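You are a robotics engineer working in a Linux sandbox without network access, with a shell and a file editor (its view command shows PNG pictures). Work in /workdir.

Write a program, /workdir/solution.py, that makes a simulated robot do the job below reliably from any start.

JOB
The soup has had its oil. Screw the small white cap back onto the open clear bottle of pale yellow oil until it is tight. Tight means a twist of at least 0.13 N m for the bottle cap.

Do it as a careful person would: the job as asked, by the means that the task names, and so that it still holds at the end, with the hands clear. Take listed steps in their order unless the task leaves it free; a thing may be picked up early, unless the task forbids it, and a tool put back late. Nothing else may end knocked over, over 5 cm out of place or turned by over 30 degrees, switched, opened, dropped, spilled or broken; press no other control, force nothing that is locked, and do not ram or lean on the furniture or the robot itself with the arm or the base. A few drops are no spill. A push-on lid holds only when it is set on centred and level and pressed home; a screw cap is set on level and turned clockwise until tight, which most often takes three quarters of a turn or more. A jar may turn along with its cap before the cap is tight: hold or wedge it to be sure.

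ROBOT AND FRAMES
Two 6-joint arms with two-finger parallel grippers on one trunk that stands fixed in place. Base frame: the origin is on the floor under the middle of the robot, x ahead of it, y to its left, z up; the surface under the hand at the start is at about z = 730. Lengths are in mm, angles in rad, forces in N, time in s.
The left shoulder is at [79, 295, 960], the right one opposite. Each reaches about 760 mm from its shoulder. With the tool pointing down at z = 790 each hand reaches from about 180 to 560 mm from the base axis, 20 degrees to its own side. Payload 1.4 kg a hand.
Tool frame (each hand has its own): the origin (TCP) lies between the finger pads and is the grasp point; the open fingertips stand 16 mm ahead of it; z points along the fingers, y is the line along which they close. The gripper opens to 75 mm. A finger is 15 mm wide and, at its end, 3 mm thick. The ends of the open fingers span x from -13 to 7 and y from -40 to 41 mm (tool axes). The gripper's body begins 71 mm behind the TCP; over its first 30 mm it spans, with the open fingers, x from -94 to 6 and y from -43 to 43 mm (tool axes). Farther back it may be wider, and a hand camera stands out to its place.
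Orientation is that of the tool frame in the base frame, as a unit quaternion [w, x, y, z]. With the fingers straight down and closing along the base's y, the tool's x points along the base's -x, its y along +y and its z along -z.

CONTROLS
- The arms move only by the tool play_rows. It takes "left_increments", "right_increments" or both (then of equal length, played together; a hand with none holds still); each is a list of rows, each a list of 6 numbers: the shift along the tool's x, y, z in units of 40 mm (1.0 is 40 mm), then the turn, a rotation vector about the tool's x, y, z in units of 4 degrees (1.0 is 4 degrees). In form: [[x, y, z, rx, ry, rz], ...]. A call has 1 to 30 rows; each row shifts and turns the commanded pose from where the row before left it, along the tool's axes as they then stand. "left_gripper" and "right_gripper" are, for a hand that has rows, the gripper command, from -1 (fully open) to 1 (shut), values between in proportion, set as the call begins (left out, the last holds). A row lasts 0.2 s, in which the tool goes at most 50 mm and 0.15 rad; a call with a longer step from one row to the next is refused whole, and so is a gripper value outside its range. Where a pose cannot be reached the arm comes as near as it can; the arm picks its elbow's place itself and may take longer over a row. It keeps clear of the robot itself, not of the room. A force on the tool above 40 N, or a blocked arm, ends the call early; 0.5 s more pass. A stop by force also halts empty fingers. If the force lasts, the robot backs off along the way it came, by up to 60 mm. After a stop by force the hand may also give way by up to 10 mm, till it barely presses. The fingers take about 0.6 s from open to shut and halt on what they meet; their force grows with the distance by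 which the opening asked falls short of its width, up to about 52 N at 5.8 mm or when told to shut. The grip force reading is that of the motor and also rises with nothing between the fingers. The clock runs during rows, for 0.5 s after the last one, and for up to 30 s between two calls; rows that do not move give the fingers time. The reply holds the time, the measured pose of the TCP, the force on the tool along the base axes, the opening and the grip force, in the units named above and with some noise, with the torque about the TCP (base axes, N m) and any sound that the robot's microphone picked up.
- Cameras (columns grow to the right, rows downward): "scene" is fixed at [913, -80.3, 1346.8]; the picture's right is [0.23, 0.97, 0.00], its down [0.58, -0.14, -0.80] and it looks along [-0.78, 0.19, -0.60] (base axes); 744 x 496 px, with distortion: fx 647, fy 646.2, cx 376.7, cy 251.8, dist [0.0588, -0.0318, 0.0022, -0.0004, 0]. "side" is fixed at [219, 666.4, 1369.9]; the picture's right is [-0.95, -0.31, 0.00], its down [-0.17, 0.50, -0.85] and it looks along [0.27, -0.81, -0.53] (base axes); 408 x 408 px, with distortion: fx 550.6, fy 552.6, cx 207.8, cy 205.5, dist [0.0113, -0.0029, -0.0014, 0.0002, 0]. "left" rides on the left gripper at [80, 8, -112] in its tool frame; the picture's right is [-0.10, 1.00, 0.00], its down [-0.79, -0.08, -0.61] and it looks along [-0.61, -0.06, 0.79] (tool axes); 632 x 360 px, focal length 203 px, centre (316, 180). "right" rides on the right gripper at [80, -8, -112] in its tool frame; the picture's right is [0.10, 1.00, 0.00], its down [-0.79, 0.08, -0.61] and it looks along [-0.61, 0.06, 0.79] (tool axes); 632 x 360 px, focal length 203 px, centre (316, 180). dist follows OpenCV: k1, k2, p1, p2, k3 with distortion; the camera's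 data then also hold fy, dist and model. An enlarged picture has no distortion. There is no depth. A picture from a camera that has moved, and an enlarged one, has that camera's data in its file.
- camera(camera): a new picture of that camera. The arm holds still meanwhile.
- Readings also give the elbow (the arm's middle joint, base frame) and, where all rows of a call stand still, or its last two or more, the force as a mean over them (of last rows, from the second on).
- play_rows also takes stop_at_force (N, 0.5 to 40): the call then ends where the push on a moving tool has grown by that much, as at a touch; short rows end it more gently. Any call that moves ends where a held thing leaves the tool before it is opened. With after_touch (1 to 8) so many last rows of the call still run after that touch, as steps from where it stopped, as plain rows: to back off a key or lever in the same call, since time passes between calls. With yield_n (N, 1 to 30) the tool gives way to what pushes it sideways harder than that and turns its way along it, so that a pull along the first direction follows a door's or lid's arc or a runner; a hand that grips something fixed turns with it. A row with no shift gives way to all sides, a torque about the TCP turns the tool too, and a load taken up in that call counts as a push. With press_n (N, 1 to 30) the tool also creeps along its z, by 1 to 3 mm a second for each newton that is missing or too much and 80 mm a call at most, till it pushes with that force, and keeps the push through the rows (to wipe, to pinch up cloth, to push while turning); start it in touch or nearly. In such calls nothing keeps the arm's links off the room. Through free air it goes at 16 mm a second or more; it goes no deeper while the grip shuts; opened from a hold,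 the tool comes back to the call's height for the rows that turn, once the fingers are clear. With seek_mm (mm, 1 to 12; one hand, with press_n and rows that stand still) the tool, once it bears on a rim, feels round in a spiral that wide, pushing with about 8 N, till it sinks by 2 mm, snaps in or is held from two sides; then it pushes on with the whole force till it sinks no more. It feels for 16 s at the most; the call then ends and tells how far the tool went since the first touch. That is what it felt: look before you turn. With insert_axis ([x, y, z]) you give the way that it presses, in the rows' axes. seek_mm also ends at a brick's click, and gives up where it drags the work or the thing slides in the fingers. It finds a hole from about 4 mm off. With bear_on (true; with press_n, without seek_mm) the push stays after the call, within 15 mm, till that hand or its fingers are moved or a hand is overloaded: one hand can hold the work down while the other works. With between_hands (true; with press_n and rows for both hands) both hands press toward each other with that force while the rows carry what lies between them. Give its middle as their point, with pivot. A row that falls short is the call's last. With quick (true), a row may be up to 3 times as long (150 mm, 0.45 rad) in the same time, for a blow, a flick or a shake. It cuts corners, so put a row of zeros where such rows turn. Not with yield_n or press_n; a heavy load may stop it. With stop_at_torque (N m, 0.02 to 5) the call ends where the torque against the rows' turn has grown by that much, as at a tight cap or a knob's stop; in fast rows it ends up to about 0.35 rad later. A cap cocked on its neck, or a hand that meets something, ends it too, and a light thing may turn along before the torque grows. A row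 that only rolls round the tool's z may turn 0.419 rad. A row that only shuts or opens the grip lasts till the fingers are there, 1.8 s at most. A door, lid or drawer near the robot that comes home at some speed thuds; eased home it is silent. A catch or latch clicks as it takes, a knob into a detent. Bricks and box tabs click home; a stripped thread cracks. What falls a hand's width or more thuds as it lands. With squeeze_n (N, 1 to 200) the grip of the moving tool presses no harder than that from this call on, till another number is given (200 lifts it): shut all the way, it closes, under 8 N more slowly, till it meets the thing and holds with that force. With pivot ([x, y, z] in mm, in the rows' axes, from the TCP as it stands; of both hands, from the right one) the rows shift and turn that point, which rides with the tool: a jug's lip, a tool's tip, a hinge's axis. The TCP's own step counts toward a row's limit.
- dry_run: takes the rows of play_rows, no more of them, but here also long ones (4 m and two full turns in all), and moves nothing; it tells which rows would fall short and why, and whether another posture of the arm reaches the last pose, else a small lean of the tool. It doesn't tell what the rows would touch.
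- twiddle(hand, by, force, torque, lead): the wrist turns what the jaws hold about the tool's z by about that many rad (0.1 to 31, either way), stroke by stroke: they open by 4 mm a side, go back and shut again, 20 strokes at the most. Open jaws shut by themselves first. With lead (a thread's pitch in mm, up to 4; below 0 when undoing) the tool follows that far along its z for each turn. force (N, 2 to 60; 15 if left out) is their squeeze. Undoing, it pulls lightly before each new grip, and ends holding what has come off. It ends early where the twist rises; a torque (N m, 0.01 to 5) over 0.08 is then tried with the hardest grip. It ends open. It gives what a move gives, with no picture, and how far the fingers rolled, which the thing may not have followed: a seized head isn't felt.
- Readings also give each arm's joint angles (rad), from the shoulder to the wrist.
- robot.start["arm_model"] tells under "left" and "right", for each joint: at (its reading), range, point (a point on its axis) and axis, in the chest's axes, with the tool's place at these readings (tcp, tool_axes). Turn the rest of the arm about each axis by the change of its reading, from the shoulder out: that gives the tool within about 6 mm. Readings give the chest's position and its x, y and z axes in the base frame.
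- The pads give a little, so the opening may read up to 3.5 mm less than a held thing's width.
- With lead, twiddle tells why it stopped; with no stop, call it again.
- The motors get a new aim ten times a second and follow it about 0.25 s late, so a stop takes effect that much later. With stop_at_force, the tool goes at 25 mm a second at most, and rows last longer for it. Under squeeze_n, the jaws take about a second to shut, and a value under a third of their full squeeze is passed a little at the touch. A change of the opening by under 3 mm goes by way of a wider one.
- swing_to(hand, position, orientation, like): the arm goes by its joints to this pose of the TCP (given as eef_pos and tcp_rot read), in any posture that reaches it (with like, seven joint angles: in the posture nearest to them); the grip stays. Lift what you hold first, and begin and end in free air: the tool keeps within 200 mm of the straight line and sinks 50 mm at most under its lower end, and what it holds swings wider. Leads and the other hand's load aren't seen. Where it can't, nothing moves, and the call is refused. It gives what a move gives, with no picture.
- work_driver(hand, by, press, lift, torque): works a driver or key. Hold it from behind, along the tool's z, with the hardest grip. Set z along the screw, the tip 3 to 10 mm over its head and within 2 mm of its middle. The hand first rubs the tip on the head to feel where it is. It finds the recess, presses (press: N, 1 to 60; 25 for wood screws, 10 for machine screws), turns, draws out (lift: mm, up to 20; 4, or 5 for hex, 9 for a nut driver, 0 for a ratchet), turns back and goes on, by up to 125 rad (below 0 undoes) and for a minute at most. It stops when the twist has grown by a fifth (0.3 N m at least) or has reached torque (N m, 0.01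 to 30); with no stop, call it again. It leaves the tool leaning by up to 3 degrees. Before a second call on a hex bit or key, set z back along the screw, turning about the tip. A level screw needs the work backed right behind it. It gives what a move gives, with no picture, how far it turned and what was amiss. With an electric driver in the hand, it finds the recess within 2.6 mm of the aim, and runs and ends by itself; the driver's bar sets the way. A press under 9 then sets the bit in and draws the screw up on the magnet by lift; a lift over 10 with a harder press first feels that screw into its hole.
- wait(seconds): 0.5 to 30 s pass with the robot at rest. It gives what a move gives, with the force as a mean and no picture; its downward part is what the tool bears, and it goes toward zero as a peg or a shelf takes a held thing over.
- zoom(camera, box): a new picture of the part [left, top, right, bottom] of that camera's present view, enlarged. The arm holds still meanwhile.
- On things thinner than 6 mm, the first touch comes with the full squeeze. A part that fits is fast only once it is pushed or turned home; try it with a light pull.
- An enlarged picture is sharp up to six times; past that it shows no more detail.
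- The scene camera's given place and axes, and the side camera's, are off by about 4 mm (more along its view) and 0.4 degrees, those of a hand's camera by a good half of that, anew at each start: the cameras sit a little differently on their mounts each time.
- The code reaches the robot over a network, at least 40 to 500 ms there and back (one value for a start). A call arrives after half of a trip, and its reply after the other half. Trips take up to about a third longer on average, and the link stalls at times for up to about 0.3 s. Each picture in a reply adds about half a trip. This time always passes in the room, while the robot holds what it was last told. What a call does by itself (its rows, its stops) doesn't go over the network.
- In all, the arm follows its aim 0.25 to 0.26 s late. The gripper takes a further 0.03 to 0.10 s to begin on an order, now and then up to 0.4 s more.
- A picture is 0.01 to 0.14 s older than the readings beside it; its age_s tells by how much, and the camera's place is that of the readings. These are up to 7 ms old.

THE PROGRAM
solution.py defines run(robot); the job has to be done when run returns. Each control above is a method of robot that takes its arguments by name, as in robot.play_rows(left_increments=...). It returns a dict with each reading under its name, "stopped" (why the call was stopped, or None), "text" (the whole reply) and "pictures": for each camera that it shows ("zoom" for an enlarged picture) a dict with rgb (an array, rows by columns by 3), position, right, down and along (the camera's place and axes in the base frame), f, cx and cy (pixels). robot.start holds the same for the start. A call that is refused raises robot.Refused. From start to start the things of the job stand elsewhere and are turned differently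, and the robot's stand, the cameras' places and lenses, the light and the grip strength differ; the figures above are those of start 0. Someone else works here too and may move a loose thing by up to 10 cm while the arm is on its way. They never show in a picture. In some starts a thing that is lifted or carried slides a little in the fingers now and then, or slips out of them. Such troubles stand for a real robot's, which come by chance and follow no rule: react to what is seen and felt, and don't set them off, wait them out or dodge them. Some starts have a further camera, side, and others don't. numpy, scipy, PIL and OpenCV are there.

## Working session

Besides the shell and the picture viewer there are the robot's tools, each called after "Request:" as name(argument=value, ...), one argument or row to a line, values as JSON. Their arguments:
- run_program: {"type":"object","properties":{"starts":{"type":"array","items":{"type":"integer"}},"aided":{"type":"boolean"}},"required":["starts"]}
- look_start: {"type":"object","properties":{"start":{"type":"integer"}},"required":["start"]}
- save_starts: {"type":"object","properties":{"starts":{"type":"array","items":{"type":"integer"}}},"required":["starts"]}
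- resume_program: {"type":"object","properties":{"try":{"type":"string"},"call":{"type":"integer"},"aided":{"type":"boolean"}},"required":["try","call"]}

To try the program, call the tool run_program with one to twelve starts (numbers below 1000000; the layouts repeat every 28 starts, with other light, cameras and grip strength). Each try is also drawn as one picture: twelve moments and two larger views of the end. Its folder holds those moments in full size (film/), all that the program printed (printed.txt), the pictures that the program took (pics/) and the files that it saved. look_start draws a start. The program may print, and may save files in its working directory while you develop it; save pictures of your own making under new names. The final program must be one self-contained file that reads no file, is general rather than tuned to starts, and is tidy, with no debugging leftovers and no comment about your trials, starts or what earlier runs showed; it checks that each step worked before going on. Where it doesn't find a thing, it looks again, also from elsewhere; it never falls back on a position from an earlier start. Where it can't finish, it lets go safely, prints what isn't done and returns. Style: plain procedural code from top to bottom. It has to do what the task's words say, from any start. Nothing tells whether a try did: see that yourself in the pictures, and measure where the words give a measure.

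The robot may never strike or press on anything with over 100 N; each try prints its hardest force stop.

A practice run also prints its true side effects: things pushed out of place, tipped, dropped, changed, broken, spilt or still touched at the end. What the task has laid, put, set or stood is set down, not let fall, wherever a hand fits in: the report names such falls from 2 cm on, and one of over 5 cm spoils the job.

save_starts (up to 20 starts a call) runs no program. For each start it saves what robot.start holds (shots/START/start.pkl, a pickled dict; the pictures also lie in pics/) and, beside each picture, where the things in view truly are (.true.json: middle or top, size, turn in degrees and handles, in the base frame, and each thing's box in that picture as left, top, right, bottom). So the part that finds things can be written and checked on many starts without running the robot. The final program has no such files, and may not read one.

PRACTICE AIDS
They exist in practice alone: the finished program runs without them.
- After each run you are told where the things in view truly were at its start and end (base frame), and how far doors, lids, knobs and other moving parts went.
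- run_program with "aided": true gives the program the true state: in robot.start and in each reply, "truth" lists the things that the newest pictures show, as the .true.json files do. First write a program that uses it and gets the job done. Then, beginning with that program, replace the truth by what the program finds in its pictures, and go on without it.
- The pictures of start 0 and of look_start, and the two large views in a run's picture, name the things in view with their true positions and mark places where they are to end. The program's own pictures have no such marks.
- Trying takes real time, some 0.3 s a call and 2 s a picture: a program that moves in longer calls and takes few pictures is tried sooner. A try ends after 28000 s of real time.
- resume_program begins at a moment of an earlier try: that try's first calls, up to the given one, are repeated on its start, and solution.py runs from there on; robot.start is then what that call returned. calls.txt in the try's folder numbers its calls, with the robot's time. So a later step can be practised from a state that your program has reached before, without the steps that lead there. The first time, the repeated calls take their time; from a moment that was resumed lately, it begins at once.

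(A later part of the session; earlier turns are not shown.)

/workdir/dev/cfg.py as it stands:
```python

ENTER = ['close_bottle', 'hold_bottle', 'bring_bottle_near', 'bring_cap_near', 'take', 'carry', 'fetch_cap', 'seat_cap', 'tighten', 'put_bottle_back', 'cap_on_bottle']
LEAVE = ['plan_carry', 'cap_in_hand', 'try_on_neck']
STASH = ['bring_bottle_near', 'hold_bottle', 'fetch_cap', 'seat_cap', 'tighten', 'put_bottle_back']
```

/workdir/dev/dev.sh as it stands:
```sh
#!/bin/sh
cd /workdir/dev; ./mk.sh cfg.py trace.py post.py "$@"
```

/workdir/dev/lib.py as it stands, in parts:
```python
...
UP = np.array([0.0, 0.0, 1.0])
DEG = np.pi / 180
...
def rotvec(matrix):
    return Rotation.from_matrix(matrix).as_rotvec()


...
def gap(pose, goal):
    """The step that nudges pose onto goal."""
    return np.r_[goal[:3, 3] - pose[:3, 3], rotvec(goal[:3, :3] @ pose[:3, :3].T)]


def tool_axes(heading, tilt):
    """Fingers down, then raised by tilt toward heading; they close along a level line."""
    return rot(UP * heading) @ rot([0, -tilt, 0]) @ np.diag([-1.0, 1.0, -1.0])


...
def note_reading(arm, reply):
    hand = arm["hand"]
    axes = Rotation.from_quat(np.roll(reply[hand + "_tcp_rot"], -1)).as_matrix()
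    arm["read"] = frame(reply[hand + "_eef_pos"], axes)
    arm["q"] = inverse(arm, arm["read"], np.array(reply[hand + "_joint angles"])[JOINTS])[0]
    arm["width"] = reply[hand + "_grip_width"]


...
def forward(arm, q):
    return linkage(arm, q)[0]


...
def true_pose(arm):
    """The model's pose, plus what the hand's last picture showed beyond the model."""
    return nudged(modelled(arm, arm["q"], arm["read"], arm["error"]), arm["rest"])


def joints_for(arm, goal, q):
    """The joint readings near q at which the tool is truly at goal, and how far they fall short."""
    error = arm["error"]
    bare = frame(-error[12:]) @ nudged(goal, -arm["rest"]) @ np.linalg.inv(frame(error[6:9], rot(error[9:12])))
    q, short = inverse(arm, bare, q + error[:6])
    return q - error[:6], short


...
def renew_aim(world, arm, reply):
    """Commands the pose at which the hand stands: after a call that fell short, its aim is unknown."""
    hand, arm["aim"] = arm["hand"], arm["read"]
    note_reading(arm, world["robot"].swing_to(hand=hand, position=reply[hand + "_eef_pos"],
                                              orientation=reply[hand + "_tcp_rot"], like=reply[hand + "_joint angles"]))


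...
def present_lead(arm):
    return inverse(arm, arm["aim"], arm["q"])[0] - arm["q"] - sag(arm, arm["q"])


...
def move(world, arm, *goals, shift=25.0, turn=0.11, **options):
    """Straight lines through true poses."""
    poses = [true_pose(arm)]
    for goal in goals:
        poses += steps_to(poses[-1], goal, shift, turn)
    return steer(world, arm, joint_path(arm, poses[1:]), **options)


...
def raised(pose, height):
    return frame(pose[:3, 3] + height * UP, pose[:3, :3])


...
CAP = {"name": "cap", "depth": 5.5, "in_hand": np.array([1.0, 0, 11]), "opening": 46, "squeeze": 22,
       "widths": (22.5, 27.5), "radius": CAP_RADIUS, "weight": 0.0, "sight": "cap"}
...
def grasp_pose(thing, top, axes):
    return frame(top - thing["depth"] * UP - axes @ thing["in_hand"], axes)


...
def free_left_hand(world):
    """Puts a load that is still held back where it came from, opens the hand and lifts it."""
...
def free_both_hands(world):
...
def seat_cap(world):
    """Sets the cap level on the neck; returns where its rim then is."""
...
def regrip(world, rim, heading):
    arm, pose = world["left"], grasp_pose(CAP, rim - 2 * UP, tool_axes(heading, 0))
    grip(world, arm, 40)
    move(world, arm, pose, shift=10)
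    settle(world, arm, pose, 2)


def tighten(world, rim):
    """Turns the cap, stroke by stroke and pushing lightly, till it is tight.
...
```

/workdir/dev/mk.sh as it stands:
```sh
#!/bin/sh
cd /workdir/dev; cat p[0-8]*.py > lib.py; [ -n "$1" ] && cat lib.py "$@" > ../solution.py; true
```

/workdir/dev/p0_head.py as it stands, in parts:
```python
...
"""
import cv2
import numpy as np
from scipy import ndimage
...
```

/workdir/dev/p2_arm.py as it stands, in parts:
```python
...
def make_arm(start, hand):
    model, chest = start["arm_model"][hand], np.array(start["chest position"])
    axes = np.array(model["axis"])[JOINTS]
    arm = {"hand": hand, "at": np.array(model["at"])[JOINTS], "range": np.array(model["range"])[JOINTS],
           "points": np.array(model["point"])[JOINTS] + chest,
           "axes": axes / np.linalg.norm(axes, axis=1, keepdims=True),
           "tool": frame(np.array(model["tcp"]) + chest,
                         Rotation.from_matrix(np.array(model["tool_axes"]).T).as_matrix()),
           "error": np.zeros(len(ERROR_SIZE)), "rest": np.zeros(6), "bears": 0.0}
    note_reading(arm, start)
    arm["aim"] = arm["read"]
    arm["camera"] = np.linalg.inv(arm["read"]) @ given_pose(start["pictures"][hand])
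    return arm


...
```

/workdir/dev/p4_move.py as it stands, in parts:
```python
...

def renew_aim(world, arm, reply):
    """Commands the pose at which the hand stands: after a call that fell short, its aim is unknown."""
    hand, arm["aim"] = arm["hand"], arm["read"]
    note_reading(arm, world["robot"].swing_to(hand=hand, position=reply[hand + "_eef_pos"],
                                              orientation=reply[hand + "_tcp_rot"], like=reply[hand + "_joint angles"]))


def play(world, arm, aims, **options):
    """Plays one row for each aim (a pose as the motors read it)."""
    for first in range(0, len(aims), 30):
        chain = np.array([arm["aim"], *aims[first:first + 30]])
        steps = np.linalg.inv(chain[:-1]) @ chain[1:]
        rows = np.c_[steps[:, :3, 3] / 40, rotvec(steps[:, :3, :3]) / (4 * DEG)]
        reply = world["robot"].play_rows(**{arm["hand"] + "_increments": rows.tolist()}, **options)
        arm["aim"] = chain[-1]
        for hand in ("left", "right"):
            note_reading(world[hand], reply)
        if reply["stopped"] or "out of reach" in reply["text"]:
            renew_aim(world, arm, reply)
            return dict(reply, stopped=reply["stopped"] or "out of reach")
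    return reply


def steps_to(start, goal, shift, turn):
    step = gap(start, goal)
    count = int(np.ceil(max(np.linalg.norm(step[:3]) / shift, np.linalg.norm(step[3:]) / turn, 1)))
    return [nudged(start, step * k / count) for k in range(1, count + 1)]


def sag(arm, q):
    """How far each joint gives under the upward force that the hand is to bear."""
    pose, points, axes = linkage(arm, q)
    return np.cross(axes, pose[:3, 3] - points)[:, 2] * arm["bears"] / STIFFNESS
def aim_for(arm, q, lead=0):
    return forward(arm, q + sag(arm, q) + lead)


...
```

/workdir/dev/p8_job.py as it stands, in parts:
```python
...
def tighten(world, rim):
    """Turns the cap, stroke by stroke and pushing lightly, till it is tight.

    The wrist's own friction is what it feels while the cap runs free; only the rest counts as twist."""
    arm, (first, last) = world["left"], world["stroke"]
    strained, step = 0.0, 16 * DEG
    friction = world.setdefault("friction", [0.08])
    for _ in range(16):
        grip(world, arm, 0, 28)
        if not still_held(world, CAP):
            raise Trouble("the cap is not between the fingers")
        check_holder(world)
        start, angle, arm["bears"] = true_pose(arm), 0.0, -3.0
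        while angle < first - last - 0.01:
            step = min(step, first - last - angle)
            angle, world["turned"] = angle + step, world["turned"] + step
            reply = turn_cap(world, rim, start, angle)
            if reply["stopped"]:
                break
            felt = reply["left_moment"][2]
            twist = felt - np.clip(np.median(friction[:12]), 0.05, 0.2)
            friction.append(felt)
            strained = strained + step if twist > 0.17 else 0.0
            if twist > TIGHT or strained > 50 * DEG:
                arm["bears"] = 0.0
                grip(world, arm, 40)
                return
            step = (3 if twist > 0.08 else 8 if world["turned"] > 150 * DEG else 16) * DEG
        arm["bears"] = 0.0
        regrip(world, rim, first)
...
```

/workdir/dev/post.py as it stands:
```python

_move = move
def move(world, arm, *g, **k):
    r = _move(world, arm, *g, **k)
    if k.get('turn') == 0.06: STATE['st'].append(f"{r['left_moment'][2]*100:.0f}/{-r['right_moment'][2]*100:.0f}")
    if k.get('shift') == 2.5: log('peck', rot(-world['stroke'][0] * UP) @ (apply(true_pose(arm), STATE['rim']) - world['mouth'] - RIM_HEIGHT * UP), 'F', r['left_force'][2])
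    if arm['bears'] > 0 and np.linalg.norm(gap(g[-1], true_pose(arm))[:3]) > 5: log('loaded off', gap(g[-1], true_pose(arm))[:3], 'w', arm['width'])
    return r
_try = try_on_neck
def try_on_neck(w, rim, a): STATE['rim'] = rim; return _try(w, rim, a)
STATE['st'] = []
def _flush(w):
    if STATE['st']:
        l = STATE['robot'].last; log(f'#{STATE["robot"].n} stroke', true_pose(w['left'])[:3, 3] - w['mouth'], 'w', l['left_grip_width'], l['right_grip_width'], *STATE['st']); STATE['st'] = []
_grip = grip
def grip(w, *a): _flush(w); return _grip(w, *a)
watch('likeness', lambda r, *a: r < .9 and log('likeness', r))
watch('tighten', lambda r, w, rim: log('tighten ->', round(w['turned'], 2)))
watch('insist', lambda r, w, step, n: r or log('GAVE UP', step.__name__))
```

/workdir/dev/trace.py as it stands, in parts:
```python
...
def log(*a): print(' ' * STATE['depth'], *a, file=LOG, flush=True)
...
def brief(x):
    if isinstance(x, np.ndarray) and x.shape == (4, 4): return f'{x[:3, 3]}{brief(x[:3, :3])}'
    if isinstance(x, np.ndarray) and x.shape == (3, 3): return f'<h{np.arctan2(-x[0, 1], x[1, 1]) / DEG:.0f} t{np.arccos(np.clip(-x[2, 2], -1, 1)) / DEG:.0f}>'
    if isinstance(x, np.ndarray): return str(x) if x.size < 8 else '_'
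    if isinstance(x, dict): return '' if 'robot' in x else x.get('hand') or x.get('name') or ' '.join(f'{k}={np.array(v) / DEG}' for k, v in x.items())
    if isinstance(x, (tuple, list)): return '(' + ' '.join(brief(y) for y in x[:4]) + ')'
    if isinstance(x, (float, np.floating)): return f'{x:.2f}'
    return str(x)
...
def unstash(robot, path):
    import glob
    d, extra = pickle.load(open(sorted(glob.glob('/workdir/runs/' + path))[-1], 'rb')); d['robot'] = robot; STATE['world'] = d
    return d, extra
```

```bash
cd /workdir/dev; cat > e16.py <<'EOF'


def job(robot):
    w, x = unstash(robot, '036_start329506/seat_cap.pkl')
    rim = seat_cap(w)
    global grip, sag
    _g, _s = grip, sag
    def grip(ww, a, *k):
        r = _g(ww, a, *k); log('relaxed', a['aim'][:3, 3] - a['read'][:3, 3], present_lead(a) * 1e3); return r
    def sag(a, q): return _s(a, q) * (3.0 if w['turned'] < 70 * DEG else 1)
    tighten(w, rim)
    free_left_hand(w)
    a = w['left']; p = true_pose(a)
    for dz in (-20, 0, -20): move(w, a, raised(p, dz), shift=5); log(dz, gap(raised(p, dz), true_pose(a))[:3], present_lead(a) * 1e3)
    free_both_hands(w)
EOF
./dev.sh e16.py
```

```text
(no output)
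```

Request:
resume_program(
  try="036_start329506",
  call=86,
)

```text
start 329506: the program ran to its end; ended at 290 s after 71 calls; force stops 0; side effects: none; picture: runs/040_start329506/film.png
truly, at the start (base frame, mm): almond oil bottle middle [501.0, 11.0, 805.0], turned 143.0 degrees; marrow piece middle [461.0, -141.0, 825.0], turned 90.0 degrees; bottle cap middle [452.0, -256.0, 867.0], turned 87.0 degrees; green pepper piece middle [477.0, -172.0, 825.0], turned 90.0 degrees; tomato piece middle [484.0, -145.0, 821.0], turned 90.0 degrees; green pepper piece middle [489.0, -102.0, 824.0], turned 90.0 degrees; marrow piece middle [500.0, -123.0, 823.0], turned 90.0 degrees; marrow piece middle [498.0, -181.0, 824.0], turned 90.0 degrees; onion piece middle [504.0, -86.0, 825.0], turned 90.0 degrees; cabbage piece middle [505.0, -74.0, 825.0], turned 90.0 degrees; cabbage piece middle [518.0, -100.0, 825.0], turned 90.0 degrees; green pepper piece middle [520.0, -114.0, 825.0], turned 90.0 degrees; olive oil bottle middle [452.0, -256.0, 804.0], turned 87.0 degrees; marrow piece middle [516.0, -201.0, 825.0], turned 90.0 degrees; tomato piece middle [528.0, -143.0, 820.0], turned 90.0 degrees; onion piece middle [526.0, -178.0, 823.0], turned 90.0 degrees
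truly, at the end (base frame, mm): almond oil bottle middle [396.0, 104.0, 802.0], turned 144.0 degrees; bottle cap middle [396.0, 104.0, 870.0], turned -75.0 degrees; salt shaker middle [410.0, 420.0, 774.0], turned 100.0 degrees; onion piece middle [521.0, -55.0, 823.0], turned 90.0 degrees; cabbage piece middle [505.0, -74.0, 825.0], turned 90.0 degrees; onion piece middle [504.0, -86.0, 825.0], turned 90.0 degrees; marrow piece middle [558.0, -42.0, 825.0], turned 90.0 degrees; green pepper piece middle [489.0, -102.0, 824.0], turned 90.0 degrees; onion piece middle [528.0, -80.0, 823.0], turned 90.0 degrees; pumpkin piece middle [556.0, -62.0, 822.0], turned 90.0 degrees; cabbage piece middle [518.0, -100.0, 825.0], turned 90.0 degrees; pepper shaker middle [400.0, 500.0, 774.0], turned 70.0 degrees; green pepper piece middle [520.0, -114.0, 825.0], turned 90.0 degrees; marrow piece middle [500.0, -123.0, 823.0], turned 90.0 degrees; tomato piece middle [551.0, -90.0, 822.0], turned 90.0 degrees; marrow piece middle [461.0, -141.0, 825.0], turned 90.0 degrees
```

```bash
cd /workdir/runs; d=$(ls -d 04*_start329506 | tail -1); echo $d; sed 's/  */ /g' $d/log.txt | grep -v peck | cut -c1-220
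```

```text
040_start329506
 #0 t=0 seat_cap 
 #5 cap [393.6 102.1 930.2] -> [ 1. -2. 0.3] share 0.61
 cap_in_hand left [0.4 0. 3.4] -> [ 2.1 -1.5 3. ]
 #6 mouth [394.2 102.1 875. ] -> [ 1.6 0.5 -1.1] share 0.82
 try_on_neck [ 2.1 -1.5 3. ] 1.30 -> True
 seat_cap -> [395.3 102.6 879.7]
 #11 t=202 tighten [395.3 102.6 879.7]
 relaxed [ 0.2 0.1 -0.7] [ 1.1 3.4 -2.8 2. 3.6 1.2]
 #18 stroke [0.4 1.4 8.1] w 25.0 35.4 12/8 8/7 12/5 10/5 8/5
 relaxed [ 0.9 0.7 -2. ] [ 0.1 2.5 3.4 -7.1 5.6 -3.9]
 relaxed [ 1.1 -0.2 0.8] [ 0.8 -2.8 0.4 -3.9 3.4 2.3]
 #27 stroke [-0.2 0.7 7.2] w 24.8 35.4 5/-6 5/-0 10/2 8/3 6/2
 relaxed [ 0.3 -0.4 0.4] [-0.2 0.5 -2.4 0.8 -1.7 -0.2]
 relaxed [0.7 0.3 0.6] [-1.9 -0.3 -1.8 0.3 -0.9 -1.9]
 #38 stroke [-0.4 0.4 7.3] w 25.2 35.4 4/-2 9/-1 8/6 9/3 11/6 10/1 10/6
 relaxed [ 0.8 -0.1 1.4] [-0.1 0.5 -6.7 4.5 1.1 -2.1]
 relaxed [0.7 1. 0.2] [-1.1 -0.1 -1.4 1.4 4.5 1.7]
 #51 stroke [-1. 0.2 8.2] w 24.4 35.4 7/-4 5/2 4/3 11/15 7/3 6/-5 13/5 22/11 23/12
 relaxed [ 0.2 -0.2 -0. ] [ 2.4 -0.1 -0.5 -0.5 5.5 2.4]
 relaxed [ 1.5 -0.2 0.2] [ 0.4 -0.8 -0.1 -5.4 3.5 1.5]
 #61 stroke [ 0.4 -0.3 8.1] w 24.7 35.4 17/7 22/13 23/17 28/15 24/19 42/25
 relaxed [ 0.3 0.2 -0.4] [-0.3 2.2 -1.8 1.3 1.2 2.4]
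 tighten -> 4.85
 -20 [0. 0.3 1.5] [-0.5 3.7 6.1 -4.4 -0.5 2.2]
 0 [ 0. -1.1 -1.7] [-2.1 6.2 -7.6 7.1 -1.2 1. ]
 -20 [0.3 0. 0.6] [ -1.8 -1.5 13.3 -10.1 7.7 -4.4]
 relaxed [0.2 0.3 0.6] [-0.5 0.6 -0.5 -3.3 -1.7 -0.1]
 relaxed [ 0.2 -0.3 0. ] [-0.9 -0.2 0.5 -0.3 -0.9 -0.2]
 end 71 289.4 real 453
```

```bash
cd /workdir/dev; cat > e16.py <<'EOF'


def job(robot):
    w, x = unstash(robot, '036_start329506/seat_cap.pkl')
    log(robot.start['text'][:200].replace('\n', ' | '))
    for h in ('left', 'right'): note_reading(w[h], robot.start)
    a = w['left']; before = a['read']; w.pop('load')
    renew_aim(w, a, robot.start)
    log('renewed', gap(before, a['read'])[:3], gap(before, a['read'])[3:] / DEG, robot.t - robot.start['t'])
    global grip
    _g = grip
    def grip(ww, a, *k):
        r = _g(ww, a, *k); log('relaxed', a['aim'][:3, 3] - a['read'][:3, 3], present_lead(a) * 1e3); return r
    rim = np.array([393.4, 101.2, 876.6]); w['turned'] = 0.5
    regrip(w, rim, w['stroke'][0])
    tighten(w, rim)
    free_left_hand(w)
    p = true_pose(a)
    for dz in (-20, 0, -20): move(w, a, raised(p, dz), shift=5); log(dz, gap(raised(p, dz), true_pose(a))[:3], present_lead(a) * 1e3)
    free_both_hands(w)
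EOF
./dev.sh e16.py
```

```text
(no output)
```

Request:
resume_program(
  try="036_start329506",
  call=103,
)

```text
start 329506: the program ran to its end; ended at 226 s after 15 calls; force stops 0; side effects: almond oil is still touched; almond oil/cap is still touched; picture: runs/041_start329506/film.png
truly, at the start (base frame, mm): almond oil bottle middle [501.0, 11.0, 805.0], turned 143.0 degrees; marrow piece middle [461.0, -141.0, 825.0], turned 90.0 degrees; bottle cap middle [452.0, -256.0, 867.0], turned 87.0 degrees; green pepper piece middle [477.0, -172.0, 825.0], turned 90.0 degrees; tomato piece middle [484.0, -145.0, 821.0], turned 90.0 degrees; green pepper piece middle [489.0, -102.0, 824.0], turned 90.0 degrees; marrow piece middle [500.0, -123.0, 823.0], turned 90.0 degrees; marrow piece middle [498.0, -181.0, 824.0], turned 90.0 degrees; onion piece middle [504.0, -86.0, 825.0], turned 90.0 degrees; cabbage piece middle [505.0, -74.0, 825.0], turned 90.0 degrees; cabbage piece middle [518.0, -100.0, 825.0], turned 90.0 degrees; green pepper piece middle [520.0, -114.0, 825.0], turned 90.0 degrees; olive oil bottle middle [452.0, -256.0, 804.0], turned 87.0 degrees; marrow piece middle [516.0, -201.0, 825.0], turned 90.0 degrees; tomato piece middle [528.0, -143.0, 820.0], turned 90.0 degrees; onion piece middle [526.0, -178.0, 823.0], turned 90.0 degrees
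truly, at the end (base frame, mm): almond oil bottle middle [395.0, 104.0, 802.0], turned 145.0 degrees; bottle cap middle [395.0, 104.0, 872.0], turned 138.0 degrees; onion piece middle [521.0, -55.0, 823.0], turned 90.0 degrees; cabbage piece middle [505.0, -74.0, 825.0], turned 90.0 degrees; onion piece middle [504.0, -86.0, 825.0], turned 90.0 degrees; marrow piece middle [558.0, -42.0, 825.0], turned 90.0 degrees; green pepper piece middle [489.0, -102.0, 824.0], turned 90.0 degrees; onion piece middle [528.0, -80.0, 823.0], turned 90.0 degrees; pumpkin piece middle [556.0, -62.0, 822.0], turned 90.0 degrees; cabbage piece middle [518.0, -100.0, 825.0], turned 90.0 degrees; marrow piece middle [500.0, -123.0, 823.0], turned 90.0 degrees; tomato piece middle [551.0, -90.0, 822.0], turned 90.0 degrees; green pepper piece middle [520.0, -114.0, 825.0], turned 90.0 degrees; marrow piece middle [461.0, -141.0, 825.0], turned 90.0 degrees; marrow piece middle [536.0, -110.0, 825.0], turned 90.0 degrees; tomato piece middle [484.0, -145.0, 821.0], turned 90.0 degrees
CRASH ~~~~~~~~~~~~^^
Refused: it found no way there; nothing moved
```

```bash
cd /workdir/runs; d=$(ls -d 04*_start329506 | tail -1); echo $d; sed 's/  */ /g' $d/log.txt | grep -v peck | cut -c1-260
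```

```text
041_start329506
 t: 208.3 | left_eef_pos: [395.6, 101.9, 885.9] | left_tcp_rot: [0.015, -0.467, 0.884, 0.024] | left_force: [-2.0, 2.8, 3.5] | left_moment: [-0.17, 0.06, 0.1] | left_grip_width: 24.6 | left_grip_force: 24.9 | left_j
 renewed [0.3 0.1 0.5] [-0.3 -0. 0.2] 0.8999999999999773
 relaxed [-0.4 -0.4 -0.2] [ 0.9 -1.7 3.6 -3.4 -1.2 -0.9]
 #3 t=212 tighten [393.4 101.2 876.6]
 relaxed [-1.5 -0.2 0. ] [ 1.3 0.9 -1.2 5.6 -1.8 -4.2]
 #7 !! left hand out of reach, approached as far as the arm can: row 3 (row 3: the arm would meet the other arm; short by 1.0 mm and 0.052 rad)
 #8 stroke [-0.2 0.5 5.6] w 24.9 35.4 7/8 8/2
 relaxed [-0. -0.1 0. ] [ 0.2 0.2 -0.3 0.1 -0. 0.2]
 relaxed [-0.7 -0.3 -0.1] [ 1.5 2.6 -3.6 5.4 0. -1.2]
 #14 !! left hand out of reach, approached as far as the arm can: row 2 (row 2: the arm would meet the other arm; short by 0.0 mm and 0.052 rad)
 ]))
 ^^^^^^^^^^^^^^^^^^^^^^^^^^^^^^^^^^^^^^^^^^^^^^^^^^^^^^^^^^^^^^^^^^^^^^^^^
 File "solution.py", line 1380, in call
 r = getattr(self.robot, name)(**k); self.n += 1; self.t = r.get('t', self.t); self.last = r
 ~~~~~~~~~~~~^^
Refused: it found no way there; nothing moved

 end 14 226.0 real 72
```

```bash
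cd /workdir/dev; cat > e18.py <<'EOF'


import re
def job(robot):
    w, x = unstash(robot, RUN + '/tighten.pkl')
    for h in ('left', 'right'): note_reading(w[h], robot.start)
    a, r = w['left'], w['right']; rim = x['args'][0]
    renew_aim(w, a, robot.start)
    hold = np.arctan2(*true_pose(r)[1::-1, 2])
    log('hold', hold / DEG, 'read right', brief(r['read']), 'true', brief(true_pose(r)), 'left read', brief(a['read']), brief(true_pose(a)), np.array(w['stroke']) / DEG)
    out = []
    for rel in range(40, -81, -10):
        base = grasp_pose(CAP, rim - 2 * UP, tool_axes(hold + rel * DEG, 0))
        hs = np.arange(30, -38, -2.5)
        try: poses = [raised(true_pose(a), 30)] + [raised(base, h) for h in hs]; chain = np.array([a['aim']] + [forward(a, joints_for(a, p, a['q'])[0]) for p in poses])
        except Trouble: continue
        steps = np.linalg.inv(chain[:-1]) @ chain[1:]
        rows = np.c_[steps[:, :3, 3] / 40, rotvec(steps[:, :3, :3]) / (4 * DEG)]
        t = robot.robot.dry_run(left_increments=rows.tolist())['text']
        m = re.search(r'[Rr]ow (\d+)[^;]*', t)
        out.append(f"{rel}:{hs[int(m[1]) - 2] if m else 'free'}" + ('' if not m or 'other arm' in t else '*'))
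        if rel == 0: log(t[:400])
    log(*out)
EOF
echo "RUN='036_start329506'" > e19.py; ./dev.sh e19.py e18.py; grep "t=.* tighten" ../runs/036_start{27165,771576,634041}/log.txt
```

```text
../runs/036_start27165/log.txt:  #81 t=179 tighten  [403.2  45.8 877.2]
../runs/036_start771576/log.txt:  #73 t=178 tighten  [336.5   5.6 876.8]
../runs/036_start634041/log.txt:  #96 t=227 tighten  [441.2 117.  877.1]
```

Request:
resume_program(
  try="036_start329506",
  call=99,
)

```text
start 329506: the program ran to its end; ended at 207 s after 14 calls; force stops 0; side effects: almond oil is still touched; almond oil/cap is still touched; picture: runs/042_start329506/film.png
truly, at the start (base frame, mm): almond oil bottle middle [501.0, 11.0, 805.0], turned 143.0 degrees; marrow piece middle [461.0, -141.0, 825.0], turned 90.0 degrees; bottle cap middle [452.0, -256.0, 867.0], turned 87.0 degrees; green pepper piece middle [477.0, -172.0, 825.0], turned 90.0 degrees; tomato piece middle [484.0, -145.0, 821.0], turned 90.0 degrees; green pepper piece middle [489.0, -102.0, 824.0], turned 90.0 degrees; marrow piece middle [500.0, -123.0, 823.0], turned 90.0 degrees; marrow piece middle [498.0, -181.0, 824.0], turned 90.0 degrees; onion piece middle [504.0, -86.0, 825.0], turned 90.0 degrees; cabbage piece middle [505.0, -74.0, 825.0], turned 90.0 degrees; cabbage piece middle [518.0, -100.0, 825.0], turned 90.0 degrees; green pepper piece middle [520.0, -114.0, 825.0], turned 90.0 degrees; olive oil bottle middle [452.0, -256.0, 804.0], turned 87.0 degrees; marrow piece middle [516.0, -201.0, 825.0], turned 90.0 degrees; tomato piece middle [528.0, -143.0, 820.0], turned 90.0 degrees; onion piece middle [526.0, -178.0, 823.0], turned 90.0 degrees
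truly, at the end (base frame, mm): almond oil bottle middle [395.0, 104.0, 802.0], turned 144.0 degrees; bottle cap middle [395.0, 103.0, 873.0], turned -164.0 degrees; onion piece middle [521.0, -55.0, 823.0], turned 90.0 degrees; cabbage piece middle [505.0, -74.0, 825.0], turned 90.0 degrees; onion piece middle [504.0, -86.0, 825.0], turned 90.0 degrees; marrow piece middle [558.0, -42.0, 825.0], turned 90.0 degrees; green pepper piece middle [489.0, -102.0, 824.0], turned 90.0 degrees; onion piece middle [528.0, -80.0, 823.0], turned 90.0 degrees; pumpkin piece middle [556.0, -62.0, 822.0], turned 90.0 degrees; cabbage piece middle [518.0, -100.0, 825.0], turned 90.0 degrees; marrow piece middle [500.0, -123.0, 823.0], turned 90.0 degrees; tomato piece middle [551.0, -90.0, 822.0], turned 90.0 degrees; green pepper piece middle [520.0, -114.0, 825.0], turned 90.0 degrees; marrow piece middle [461.0, -141.0, 825.0], turned 90.0 degrees; marrow piece middle [536.0, -110.0, 825.0], turned 90.0 degrees; tomato piece middle [484.0, -145.0, 821.0], turned 90.0 degrees
```

```bash
cd /workdir/runs; d=$(ls -d 04*_start329506 | tail -1); echo $d; sed 's/  */ /g' $d/log.txt | cut -c1-460
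```

```text
042_start329506
 hold 55.192661826940125 read right [387.1 105.8 826.3]<h53 t79> true [387.2 97.3 816.2]<h55 t77> left read [395.8 101.3 889.6]<h75 t2> [392.7 101.7 883.7]<h74 t1> [74.5 9.5]
 every row is in reach
 40:free 30:free 20:free 10:free 0:free -10:free -20:free -30:free -40:free -50:free -60:free -70:free -80:free
 end 1 204.1 real 23
```

```bash
cd /workdir/dev; cat > e18.py <<'EOF'


def job(robot):
    w, x = unstash(robot, RUN + '/tighten.pkl')
    for h in ('left', 'right'): note_reading(w[h], robot.start)
    a, r = w['left'], w['right']; rim = x['args'][0]
    global renew_aim
    renew_aim(w, a, robot.start)
    def renew_aim(ww, aa, reply): aa['aim'] = aa['read']
    hold = np.arctan2(*true_pose(r)[1::-1, 2])
    grip(w, a, 44)
    for h in (10, 0, -8, -16):
        for rel in ((20, -45), (-45, 20)):
            p0, p1 = [raised(grasp_pose(CAP, rim - 2 * UP, tool_axes(hold + k * DEG, 0)), h) for k in rel]
            move(w, a, p0, shift=8, free=False)
            rr = move(w, a, p1, turn=0.06, free=False)
            log(h, rel, rr['stopped'], brief(true_pose(a)), 'aim z', a['aim'][2, 3], rr['left_force'], rr['right_force'], rr['left_elbow'], rr['right_elbow'])
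STATE['st'] = []
EOF
./dev.sh e19.py e18.py
```

```text
(no output)
```

Request:
resume_program(
  try="036_start329506",
  call=99,
)

```text
start 329506: the program ran to its end; ended at 248 s after 18 calls; force stops 0; side effects: almond oil is still touched; picture: runs/043_start329506/film.png
truly, at the start (base frame, mm): almond oil bottle middle [501.0, 11.0, 805.0], turned 143.0 degrees; marrow piece middle [461.0, -141.0, 825.0], turned 90.0 degrees; bottle cap middle [452.0, -256.0, 867.0], turned 87.0 degrees; green pepper piece middle [477.0, -172.0, 825.0], turned 90.0 degrees; tomato piece middle [484.0, -145.0, 821.0], turned 90.0 degrees; green pepper piece middle [489.0, -102.0, 824.0], turned 90.0 degrees; marrow piece middle [500.0, -123.0, 823.0], turned 90.0 degrees; marrow piece middle [498.0, -181.0, 824.0], turned 90.0 degrees; onion piece middle [504.0, -86.0, 825.0], turned 90.0 degrees; cabbage piece middle [505.0, -74.0, 825.0], turned 90.0 degrees; cabbage piece middle [518.0, -100.0, 825.0], turned 90.0 degrees; green pepper piece middle [520.0, -114.0, 825.0], turned 90.0 degrees; olive oil bottle middle [452.0, -256.0, 804.0], turned 87.0 degrees; marrow piece middle [516.0, -201.0, 825.0], turned 90.0 degrees; tomato piece middle [528.0, -143.0, 820.0], turned 90.0 degrees; onion piece middle [526.0, -178.0, 823.0], turned 90.0 degrees
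truly, at the end (base frame, mm): almond oil bottle middle [395.0, 104.0, 802.0], turned 145.0 degrees; bottle cap middle [395.0, 104.0, 873.0], turned -164.0 degrees; onion piece middle [521.0, -55.0, 823.0], turned 90.0 degrees; cabbage piece middle [505.0, -74.0, 825.0], turned 90.0 degrees; onion piece middle [504.0, -86.0, 825.0], turned 90.0 degrees; marrow piece middle [558.0, -42.0, 825.0], turned 90.0 degrees; green pepper piece middle [489.0, -102.0, 824.0], turned 90.0 degrees; onion piece middle [528.0, -80.0, 823.0], turned 90.0 degrees; pumpkin piece middle [556.0, -62.0, 822.0], turned 90.0 degrees; cabbage piece middle [518.0, -100.0, 825.0], turned 90.0 degrees; marrow piece middle [500.0, -123.0, 823.0], turned 90.0 degrees; tomato piece middle [551.0, -90.0, 822.0], turned 90.0 degrees; green pepper piece middle [520.0, -114.0, 825.0], turned 90.0 degrees; marrow piece middle [461.0, -141.0, 825.0], turned 90.0 degrees; marrow piece middle [536.0, -110.0, 825.0], turned 90.0 degrees; tomato piece middle [484.0, -145.0, 821.0], turned 90.0 degrees
```

```bash
cd /workdir/runs; d=$(ls -d 04*_start329506 | tail -1); echo $d; sed 's/  */ /g' $d/log.txt | cut -c1-260
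```

```text
043_start329506
 10 (20, -45) None [394.8 102.8 889.9]<h10 t0> aim z 894.7897744690514 [-4.8, 3.4, -1.2] [-0.5, -0.3, -0.1] [214.8, 220.9, 1172.9] [190.9, -141.5, 1149.8]
 10 (-45, 20) None [394.5 103.2 891.2]<h75 t0> aim z 900.6372575018954 [1.6, -1.6, 1.1] [0.6, 0.4, 0.9] [183.3, 244.0, 1197.5] [190.9, -141.5, 1149.8]
 0 (20, -45) None [394.6 102.5 879.9]<h10 t0> aim z 884.7640123449175 [-6.0, 4.1, -1.6] [-0.5, -0.5, -0.7] [216.8, 217.0, 1170.8] [190.9, -141.5, 1149.8]
 0 (-45, 20) None [394.3 102.6 881.3]<h75 t0> aim z 890.636999900698 [0.1, -0.1, -0.8] [-0.3, -1.0, 0.4] [185.7, 242.6, 1196.2] [190.9, -141.5, 1149.8]
 -8 (20, -45) None [395.2 101.8 872.1]<h10 t0> aim z 876.772993562834 [-4.0, 3.6, -0.3] [0.3, 0.0, 0.1] [217.6, 214.7, 1170.4] [190.9, -141.5, 1149.8]
 -8 (-45, 20) None [394.5 102.3 873.9]<h75 t0> aim z 882.6367017933632 [6.1, -2.9, 0.0] [-0.2, -0.3, -0.3] [188.6, 241.3, 1194.0] [190.9, -141.5, 1149.8]
 -16 (20, -45) None [395.1 103.8 863.8]<h10 t1> aim z 868.7579026874971 [-5.1, 3.0, -1.2] [-0.4, 0.6, -0.2] [217.8, 215.4, 1169.4] [190.9, -141.5, 1149.8]
 -16 (-45, 20) None [395.4 103.4 864.2]<h75 t0> aim z 874.6363210126719 [4.2, -1.9, -1.1] [0.2, -0.3, 0.5] [193.8, 242.1, 1192.0] [190.9, -141.5, 1149.8]
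 end 18 248.2 real 193
```

```bash
cd /workdir/dev; python3 - <<'EOF'
def sub(f, a, b):
    s = open(f).read(); assert s.count(a) == 1, (f, a, s.count(a)); open(f, 'w').write(s.replace(a, b))
s = open('p4_move.py').read()
a, b = s.index('def renew_aim'), s.index('def play')
s = s[:a] + '''def renew_aim(world, arm, reply, chain):
    """After a call that ended early, commands the pose at which the hand stands.

    Where that is refused, the aim is still that of the last row that was done."""
    hand, arm["aim"] = arm["hand"], arm["read"]
    try:
        note_reading(arm, world["robot"].swing_to(
            hand=hand, position=reply[hand + "_eef_pos"], orientation=reply[hand + "_tcp_rot"],
            like=reply[hand + "_joint angles"]))
    except world["robot"].Refused:
        short = re.search(r"out of reach.*?rows? (\\d+)", reply["text"])
        if short:
            arm["aim"] = chain[int(short[1]) - 1]


''' + s[b:]
open('p4_move.py', 'w').write(s)
sub('p4_move.py', 'renew_aim(world, arm, reply)\n', 'renew_aim(world, arm, reply, chain)\n')
sub('p0_head.py', 'import cv2\n', 'import re\n\nimport cv2\n')
EOF
sed -i 's/renew_aim(w, a, robot.start)/renew_aim(w, a, robot.start, None)/' e16.py; ./dev.sh e16.py
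```

```text
(no output)
```

Request:
resume_program(
  try="036_start329506",
  call=103,
)

```text
start 329506: the program ran to its end; ended at 339 s after 116 calls; force stops 0; side effects: almond oil is still touched; picture: runs/044_start329506/film.png
truly, at the start (base frame, mm): almond oil bottle middle [501.0, 11.0, 805.0], turned 143.0 degrees; marrow piece middle [461.0, -141.0, 825.0], turned 90.0 degrees; bottle cap middle [452.0, -256.0, 867.0], turned 87.0 degrees; green pepper piece middle [477.0, -172.0, 825.0], turned 90.0 degrees; tomato piece middle [484.0, -145.0, 821.0], turned 90.0 degrees; green pepper piece middle [489.0, -102.0, 824.0], turned 90.0 degrees; marrow piece middle [500.0, -123.0, 823.0], turned 90.0 degrees; marrow piece middle [498.0, -181.0, 824.0], turned 90.0 degrees; onion piece middle [504.0, -86.0, 825.0], turned 90.0 degrees; cabbage piece middle [505.0, -74.0, 825.0], turned 90.0 degrees; cabbage piece middle [518.0, -100.0, 825.0], turned 90.0 degrees; green pepper piece middle [520.0, -114.0, 825.0], turned 90.0 degrees; olive oil bottle middle [452.0, -256.0, 804.0], turned 87.0 degrees; marrow piece middle [516.0, -201.0, 825.0], turned 90.0 degrees; tomato piece middle [528.0, -143.0, 820.0], turned 90.0 degrees; onion piece middle [526.0, -178.0, 823.0], turned 90.0 degrees
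truly, at the end (base frame, mm): almond oil bottle middle [397.0, 103.0, 802.0], turned 144.0 degrees; bottle cap middle [397.0, 103.0, 870.0], turned -63.0 degrees; onion piece middle [521.0, -55.0, 823.0], turned 90.0 degrees; cabbage piece middle [505.0, -74.0, 825.0], turned 90.0 degrees; onion piece middle [504.0, -86.0, 825.0], turned 90.0 degrees; marrow piece middle [558.0, -42.0, 825.0], turned 90.0 degrees; green pepper piece middle [489.0, -102.0, 824.0], turned 90.0 degrees; onion piece middle [528.0, -80.0, 823.0], turned 90.0 degrees; pumpkin piece middle [556.0, -62.0, 822.0], turned 90.0 degrees; cabbage piece middle [518.0, -100.0, 825.0], turned 90.0 degrees; marrow piece middle [500.0, -123.0, 823.0], turned 90.0 degrees; tomato piece middle [551.0, -90.0, 822.0], turned 90.0 degrees; green pepper piece middle [520.0, -114.0, 825.0], turned 90.0 degrees; marrow piece middle [461.0, -141.0, 825.0], turned 90.0 degrees; marrow piece middle [536.0, -110.0, 825.0], turned 90.0 degrees; tomato piece middle [484.0, -145.0, 821.0], turned 90.0 degrees
CRASH n settle
    raise Trouble(f"something keeps the {arm['hand']} hand from its place")
<run_path>.Trouble: something keeps the left hand from its place
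```

```bash
cd /workdir/runs; d=$(ls -d 04*_start329506 | tail -1); echo $d; sed 's/  */ /g' $d/log.txt | cut -c1-200
```

```text
044_start329506
 t: 208.3 | left_eef_pos: [395.6, 101.9, 885.9] | left_tcp_rot: [0.015, -0.467, 0.884, 0.024] | left_force: [-2.0, 2.8, 3.5] | left_moment: [-0.17, 0.06, 0.1] | left_grip_width: 24.6 | left_grip_force
 renewed [0.3 0.1 0.5] [-0.3 -0. 0.2] 0.8999999999999773
 relaxed [-0.5 -0.5 -0.1] [ 1.2 -2. 3.6 -3.1 -1.2 -0.6]
 #3 t=212 tighten [393.4 101.2 876.6]
 relaxed [-1.2 0.4 0.7] [-0.8 -1.7 0. 5.2 -2.6 -3.5]
 #7 !! left hand out of reach, approached as far as the arm can: row 2 (row 2: the arm would meet the other arm; short by 0.0 mm and 0.052 rad)
 #8 stroke [-0.7 -0. 5. ] w 24.5 35.4 11/-2 4/-1
 relaxed [-0.2 -0.1 -0. ] [ 0.9 0.9 -1.6 2.3 1.1 1. ]
 relaxed [-1.1 -0.2 0.9] [ 0.5 -0.5 -2.7 6.7 -2.6 -3.8]
 #14 !! left hand out of reach, approached as far as the arm can: row 3 (row 3: the arm would meet the other arm; short by 0.0 mm and 0.052 rad)
 #14 stroke [-0.4 0.7 4.2] w 24.9 35.4 9/-6 6/-4
 relaxed [ 0.2 0.2 -0.2] [ 0.9 -0.5 1. -3.1 3.3 -8.1]
 relaxed [-0.6 -0.1 0.5] [ 0.1 -0.9 -0.5 2.2 -1.7 -4.3]
 #20 !! left hand out of reach, approached as far as the arm can: row 4 (row 4: the arm would meet the other arm; short by 1.0 mm and 0.052 rad)
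 #20 stroke [-0.9 0.4 4. ] w 25.2 35.4 5/-4 8/-0
 relaxed [-0.1 -0.9 2.4] [ 3.4 2.7 -14.1 7.6 0.8 -42.4]
 relaxed [-0.4 -0. 0.3] [ 0.2 -0.4 -0.8 -5.1 2.5 -44. ]
 #34 !! left hand out of reach, approached as far as the arm can: row 6 (row 6: the arm would meet the other arm; short by 0.0 mm and 0.052 rad)
 #34 stroke [0.4 0.3 3.2] w 24.9 35.4 7/-1 10/3
 relaxed [-1.2 -0.1 0.9] [ 3. 2.5 -7.6 5.7 1.7 -38.2]
 relaxed [-0.1 -0.7 0.4] [ 1.4 2. -4.8 -3.6 2.4 -45.6]
 #54 stroke [1.2 0. 4.7] w 24.7 35.4 6/1 6/6 6/3 9/4 7/4 7/3 11/2 6/3
 relaxed [ 0.3 -0.8 0.6] [ 5.2 3. -7.8 0.8 2.8 -33.3]
 settle left [-2.1 0.4 0.3]
 relaxed [-0.2 -0.8 0.4] [ 1. -1.4 0.6 -9.3 0.7 -46.1]
 #75 stroke [ 2.4 -0.4 4.6] w 24.6 35.4 5/1 11/5 7/5 11/9 4/6 7/-0 13/14 12/5 9/3
 relaxed [-0.4 -0.4 0.1] [ 4.8 1.6 -3.1 -2.5 0.2 -44. ]
 settle left [-3. 1.5 -0.1]
 relaxed [0.4 0.2 0.1] [ -1.7 0.9 -1.7 -7.5 1.6 -48.8]
 #95 !! left hand out of reach, approached as far as the arm can: row 3 (row 3: the arm would meet the other arm; short by 1.0 mm and 0.052 rad)
 #95 stroke [ 1.7 -2.3 5. ] w 24.9 35.4 6/-3 7/-2 10/7 2/1 3/-5
 relaxed [-2. 0.7 1.4] [ 2. -0.3 -4.9 1.6 -0. -72.3]
 #108 !! left hand out of reach, approached as far as the arm can: row 1 (row 1: joint 6 at its end (1 is at the shoulder); short by 3.0 mm and 0.017 rad)
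 #112 TROUBLE in tighten something keeps the left hand from its place
 ~^^^^^^^^^
 File "solution.py", line 1275, in tighten
 regrip(world, rim, first)
 ~~~~~~^^^^^^^^^^^^^^^^^^^
 File "solution.py", line 1243, in regrip
 settle(world, arm, pose, 2)
 ~~~~~~^^^^^^^^^^^^^^^^^^^^^
 File "solution.py", line 1415, in g
 r = f(*a, **k); after(r, *a, **k); return r
 File "solution.py", line 512, in settle
 raise Trouble(f"something keeps the {arm['hand']} hand from its place")
<run_path>.Trouble: something keeps the left hand from its place

 end 112 338.5 real 540
```

```bash
cd /workdir/dev; python3 - <<'EOF'
def sub(f, a, b):
    s = open(f).read(); assert s.count(a) == 1, (f, a, s.count(a)); open(f, 'w').write(s.replace(a, b))
s = open('p4_move.py').read()
a, b = s.index('def renew_aim'), s.index('def steps_to')
s = s[:a] + '''def renew_aim(world, arm, reply):
    """Commands the pose at which the hand stands, so that its aim is known; tells whether that worked."""
    hand = arm["hand"]
    try:
        reply = world["robot"].swing_to(hand=hand, position=reply[hand + "_eef_pos"],
                                        orientation=reply[hand + "_tcp_rot"], like=reply[hand + "_joint angles"])
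    except world["robot"].Refused:
        return False
    arm["aim"] = arm["read"]
    note_reading(arm, reply)
    return True


def play(world, arm, aims, **options):
    """Plays one row for each aim (a pose as the motors read it)."""
    for first in range(0, len(aims), 30):
        chain = np.array([arm["aim"], *aims[first:first + 30]])
        steps = np.linalg.inv(chain[:-1]) @ chain[1:]
        rows = np.c_[steps[:, :3, 3] / 40, rotvec(steps[:, :3, :3]) / (4 * DEG)]
        reply = world["robot"].play_rows(**{arm["hand"] + "_increments": rows.tolist()}, **options)
        for hand in ("left", "right"):
            note_reading(world[hand], reply)
        stopped = reply["stopped"] or ("out of reach" if "out of reach" in reply["text"] else None)
        arm["aim"] = aim_for(arm, arm["q"]) if stopped else chain[-1]
        if stopped or not arm["aim known"]:
            arm["aim known"] = renew_aim(world, arm, reply)
        if stopped:
            break
    return dict(reply, stopped=stopped)


''' + s[b:]
open('p4_move.py', 'w').write(s)
sub('p0_head.py', 'import re\n\nimport cv2\n', 'import cv2\n')
sub('p2_arm.py', '"bears": 0.0}', '"bears": 0.0, "aim known": True}')
sub('p8_job.py', '''    strained, step = 0.0, 16 * DEG
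''', '''    strained, step, push = 0.0, 16 * DEG, 3.0
''')
sub('p8_job.py', 'true_pose(arm), 0.0, -3.0', 'true_pose(arm), 0.0, -push')
sub('p8_job.py', '''            if reply["stopped"]:
                break
''', '''            if reply["stopped"]:
                # The next stroke takes a slightly different way.
                push = 3.0 if push > 6 else push + 2
                break
''')
sub('trace.py', "d['robot'] = robot;", "d['robot'] = robot; [d[h].setdefault('aim known', True) for h in ('left', 'right')];")
EOF
sed -i 's/renew_aim(w, a, robot.start, None)/renew_aim(w, a, robot.start)/' e16.py; ./dev.sh e16.py
```

```text
(no output)
```

Request:
resume_program(
  try="036_start329506",
  call=103,
)

```text
start 329506: the program ran to its end; ended at 352 s after 122 calls; force stops 0; side effects: none; picture: runs/045_start329506/film.png
truly, at the start (base frame, mm): almond oil bottle middle [501.0, 11.0, 805.0], turned 143.0 degrees; marrow piece middle [461.0, -141.0, 825.0], turned 90.0 degrees; bottle cap middle [452.0, -256.0, 867.0], turned 87.0 degrees; green pepper piece middle [477.0, -172.0, 825.0], turned 90.0 degrees; tomato piece middle [484.0, -145.0, 821.0], turned 90.0 degrees; green pepper piece middle [489.0, -102.0, 824.0], turned 90.0 degrees; marrow piece middle [500.0, -123.0, 823.0], turned 90.0 degrees; marrow piece middle [498.0, -181.0, 824.0], turned 90.0 degrees; onion piece middle [504.0, -86.0, 825.0], turned 90.0 degrees; cabbage piece middle [505.0, -74.0, 825.0], turned 90.0 degrees; cabbage piece middle [518.0, -100.0, 825.0], turned 90.0 degrees; green pepper piece middle [520.0, -114.0, 825.0], turned 90.0 degrees; olive oil bottle middle [452.0, -256.0, 804.0], turned 87.0 degrees; marrow piece middle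 [516.0, -201.0, 825.0], turned 90.0 degrees; tomato piece middle [528.0, -143.0, 820.0], turned 90.0 degrees; onion piece middle [526.0, -178.0, 823.0], turned 90.0 degrees
truly, at the end (base frame, mm): almond oil bottle middle [396.0, 104.0, 802.0], turned 144.0 degrees; bottle cap middle [396.0, 104.0, 870.0], turned -95.0 degrees; salt shaker middle [410.0, 420.0, 774.0], turned 100.0 degrees; onion piece middle [521.0, -55.0, 823.0], turned 90.0 degrees; cabbage piece middle [505.0, -74.0, 825.0], turned 90.0 degrees; onion piece middle [504.0, -86.0, 825.0], turned 90.0 degrees; marrow piece middle [558.0, -42.0, 825.0], turned 90.0 degrees; green pepper piece middle [489.0, -102.0, 824.0], turned 90.0 degrees; onion piece middle [528.0, -80.0, 823.0], turned 90.0 degrees; pumpkin piece middle [556.0, -62.0, 822.0], turned 90.0 degrees; cabbage piece middle [518.0, -100.0, 825.0], turned 90.0 degrees; pepper shaker middle [400.0, 500.0, 774.0], turned 70.0 degrees; green pepper piece middle [520.0, -114.0, 825.0], turned 90.0 degrees; marrow piece middle [500.0, -123.0, 823.0], turned 90.0 degrees; tomato piece middle [551.0, -90.0, 822.0], turned 90.0 degrees; marrow piece middle [461.0, -141.0, 825.0], turned 90.0 degrees
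```

```bash
cd /workdir/runs; d=$(ls -d 04*_start329506 | tail -1); echo $d; sed 's/  */ /g' $d/log.txt | cut -c1-200 | tail -n +2
```

```text
045_start329506
 renewed [0.3 0.1 0.5] [-0.3 -0. 0.2] 0.8999999999999773
 relaxed [-0.4 -0.4 -0.2] [ 0.9 -1.7 3.6 -3.4 -1.2 -0.9]
 #3 t=212 tighten [393.4 101.2 876.6]
 relaxed [-0.9 -0.3 0.7] [-0.3 1.2 -4.2 7.3 -4.4 -3. ]
 #7 !! left hand out of reach, approached as far as the arm can: row 2 (row 2: the arm would meet the other arm; short by 0.0 mm and 0.052 rad)
 #8 stroke [-0.5 0.3 4.9] w 24.5 35.4 8/-0 7/-4
 relaxed [-0.2 -0.2 -0.1] [ 1.4 -1.1 1.8 -1.8 1.6 -0.4]
 relaxed [-0.2 0.2 0.6] [-1. -0.6 -1.4 2.8 -1.7 -2.6]
 #14 !! left hand out of reach, approached as far as the arm can: row 3 (row 3: the arm would meet the other arm; short by 1.0 mm and 0.052 rad)
 #14 stroke [-0.9 0.6 3.7] w 24.5 35.4 5/-0 3/-2
 relaxed [ 2. -0. 2.4] [-2. -7.8 1.4 -6.5 0.5 -0.6]
 relaxed [-0.4 0.3 -0.1] [-0.3 2.4 -3.2 5.2 0. -1.4]
 #22 !! left hand out of reach, approached as far as the arm can: row 4 (row 4: the arm would meet the other arm; short by 1.0 mm and 0.052 rad)
 #22 stroke [-1.6 0.2 3.1] w 25.0 35.4 1/-0 3/-0
 #23 !! left hand out of reach, approached as far as the arm can: row 1 (row 1: the arm would meet the other arm; short by 19.0 mm and 0.052 rad)
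 relaxed [ 0. -0. 0.] [0. 0. 0. 0. 0. 0.]
 relaxed [-0.8 0.3 0.1] [-0.2 -0.5 0.3 2.7 -0.9 -3. ]
 #31 !! left hand out of reach, approached as far as the arm can: row 4 (row 4: the arm would meet the other arm; short by 0.0 mm and 0.052 rad)
 #31 stroke [-1.4 -0.2 5.6] w 25.1 35.4 4/3 2/-2
 relaxed [0.3 0.4 0.5] [-1.2 -3.6 3.4 -2.4 0.3 4.9]
 relaxed [0.3 0.6 0.2] [-1.8 -0.2 -0.5 0.6 0. -1.7]
 #41 !! left hand out of reach, approached as far as the arm can: row 4 (row 4: the arm would meet the other arm; short by 0.0 mm and 0.052 rad)
 #41 stroke [-1.2 -0.1 4.1] w 24.9 35.4 8/-1 7/-0 3/-4
 relaxed [ 0.6 -0.7 -0.2] [-0.4 2.5 -2.8 -0. -2.9 4. ]
 relaxed [-0.2 0. 0.4] [-0.9 -2. 1.7 -0.6 -2.7 0.6]
 #51 !! left hand out of reach, approached as far as the arm can: row 2 (row 2: the arm would meet the other arm; short by 1.0 mm and 0.052 rad)
 #51 stroke [-1. 0.1 3.4] w 24.6 35.4 3/-1 8/5 4/-2 8/-0
 #52 !! left hand out of reach, approached as far as the arm can: row 1 (row 1: the arm would meet the other arm; short by 19.0 mm and 0.052 rad)
 relaxed [-0. 0. -0.] [0. 0. 0. 0. 0. 0.]
 relaxed [0.2 0.3 0.2] [-1.7 0.8 -1.8 1.8 -1.8 -1.7]
 #67 stroke [-0.6 0.4 5.3] w 24.8 35.4 9/4 7/8 8/-0 8/3 5/-1 5/4 9/4 8/-3 5/-9
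 relaxed [-1.3 -0.2 -0.4] [ 5.9 3.9 -4.3 3.5 2.3 -34.5]
 relaxed [ 0.1 -1. 2.1] [ 0.5 -1.6 -5.8 -1.7 -1.3 -42.3]
 #87 stroke [1.2 0.2 2.7] w 24.5 35.4 10/2 6/-7 2/-1 6/-0 9/1 10/2 10/1 14/6 15/9
 relaxed [-0.9 -0.5 -0.5] [ 4.1 3.4 -3. 0.4 -0.9 -30.4]
 relaxed [-1.5 0.4 0.8] [ 0.6 1.9 -6.6 7.4 1.9 -37.8]
 #100 stroke [ 2. -0.6 5. ] w 24.9 35.4 18/9 15/11 23/12 29/15 26/18 32/27 50/34
 relaxed [-1. -0.2 0.6] [ 3.1 0.9 -4. 1.3 1.8 -35.5]
 tighten -> 6.66
 -20 [-1.2 -0.4 -1.9] [ 1.8 17.1 -5.7 -0.3 1.4 -38.7]
 0 [ 1.5 0.2 -1.8] [ -0.8 15.3 -17.1 11.8 -0.6 -47.4]
 -20 [-0.2 -0.7 -1. ] [ 1.4 18.1 -3.2 0. -2.5 -45.2]
 relaxed [ 0. -0.1 0. ] [-1.1 1.3 0.7 -3.8 -3. 0.3]
 relaxed [-0.3 0.3 0.1] [ 1.1 -0.3 -0.1 0.4 1.1 0.2]
 end 110 352.3 real 584
```

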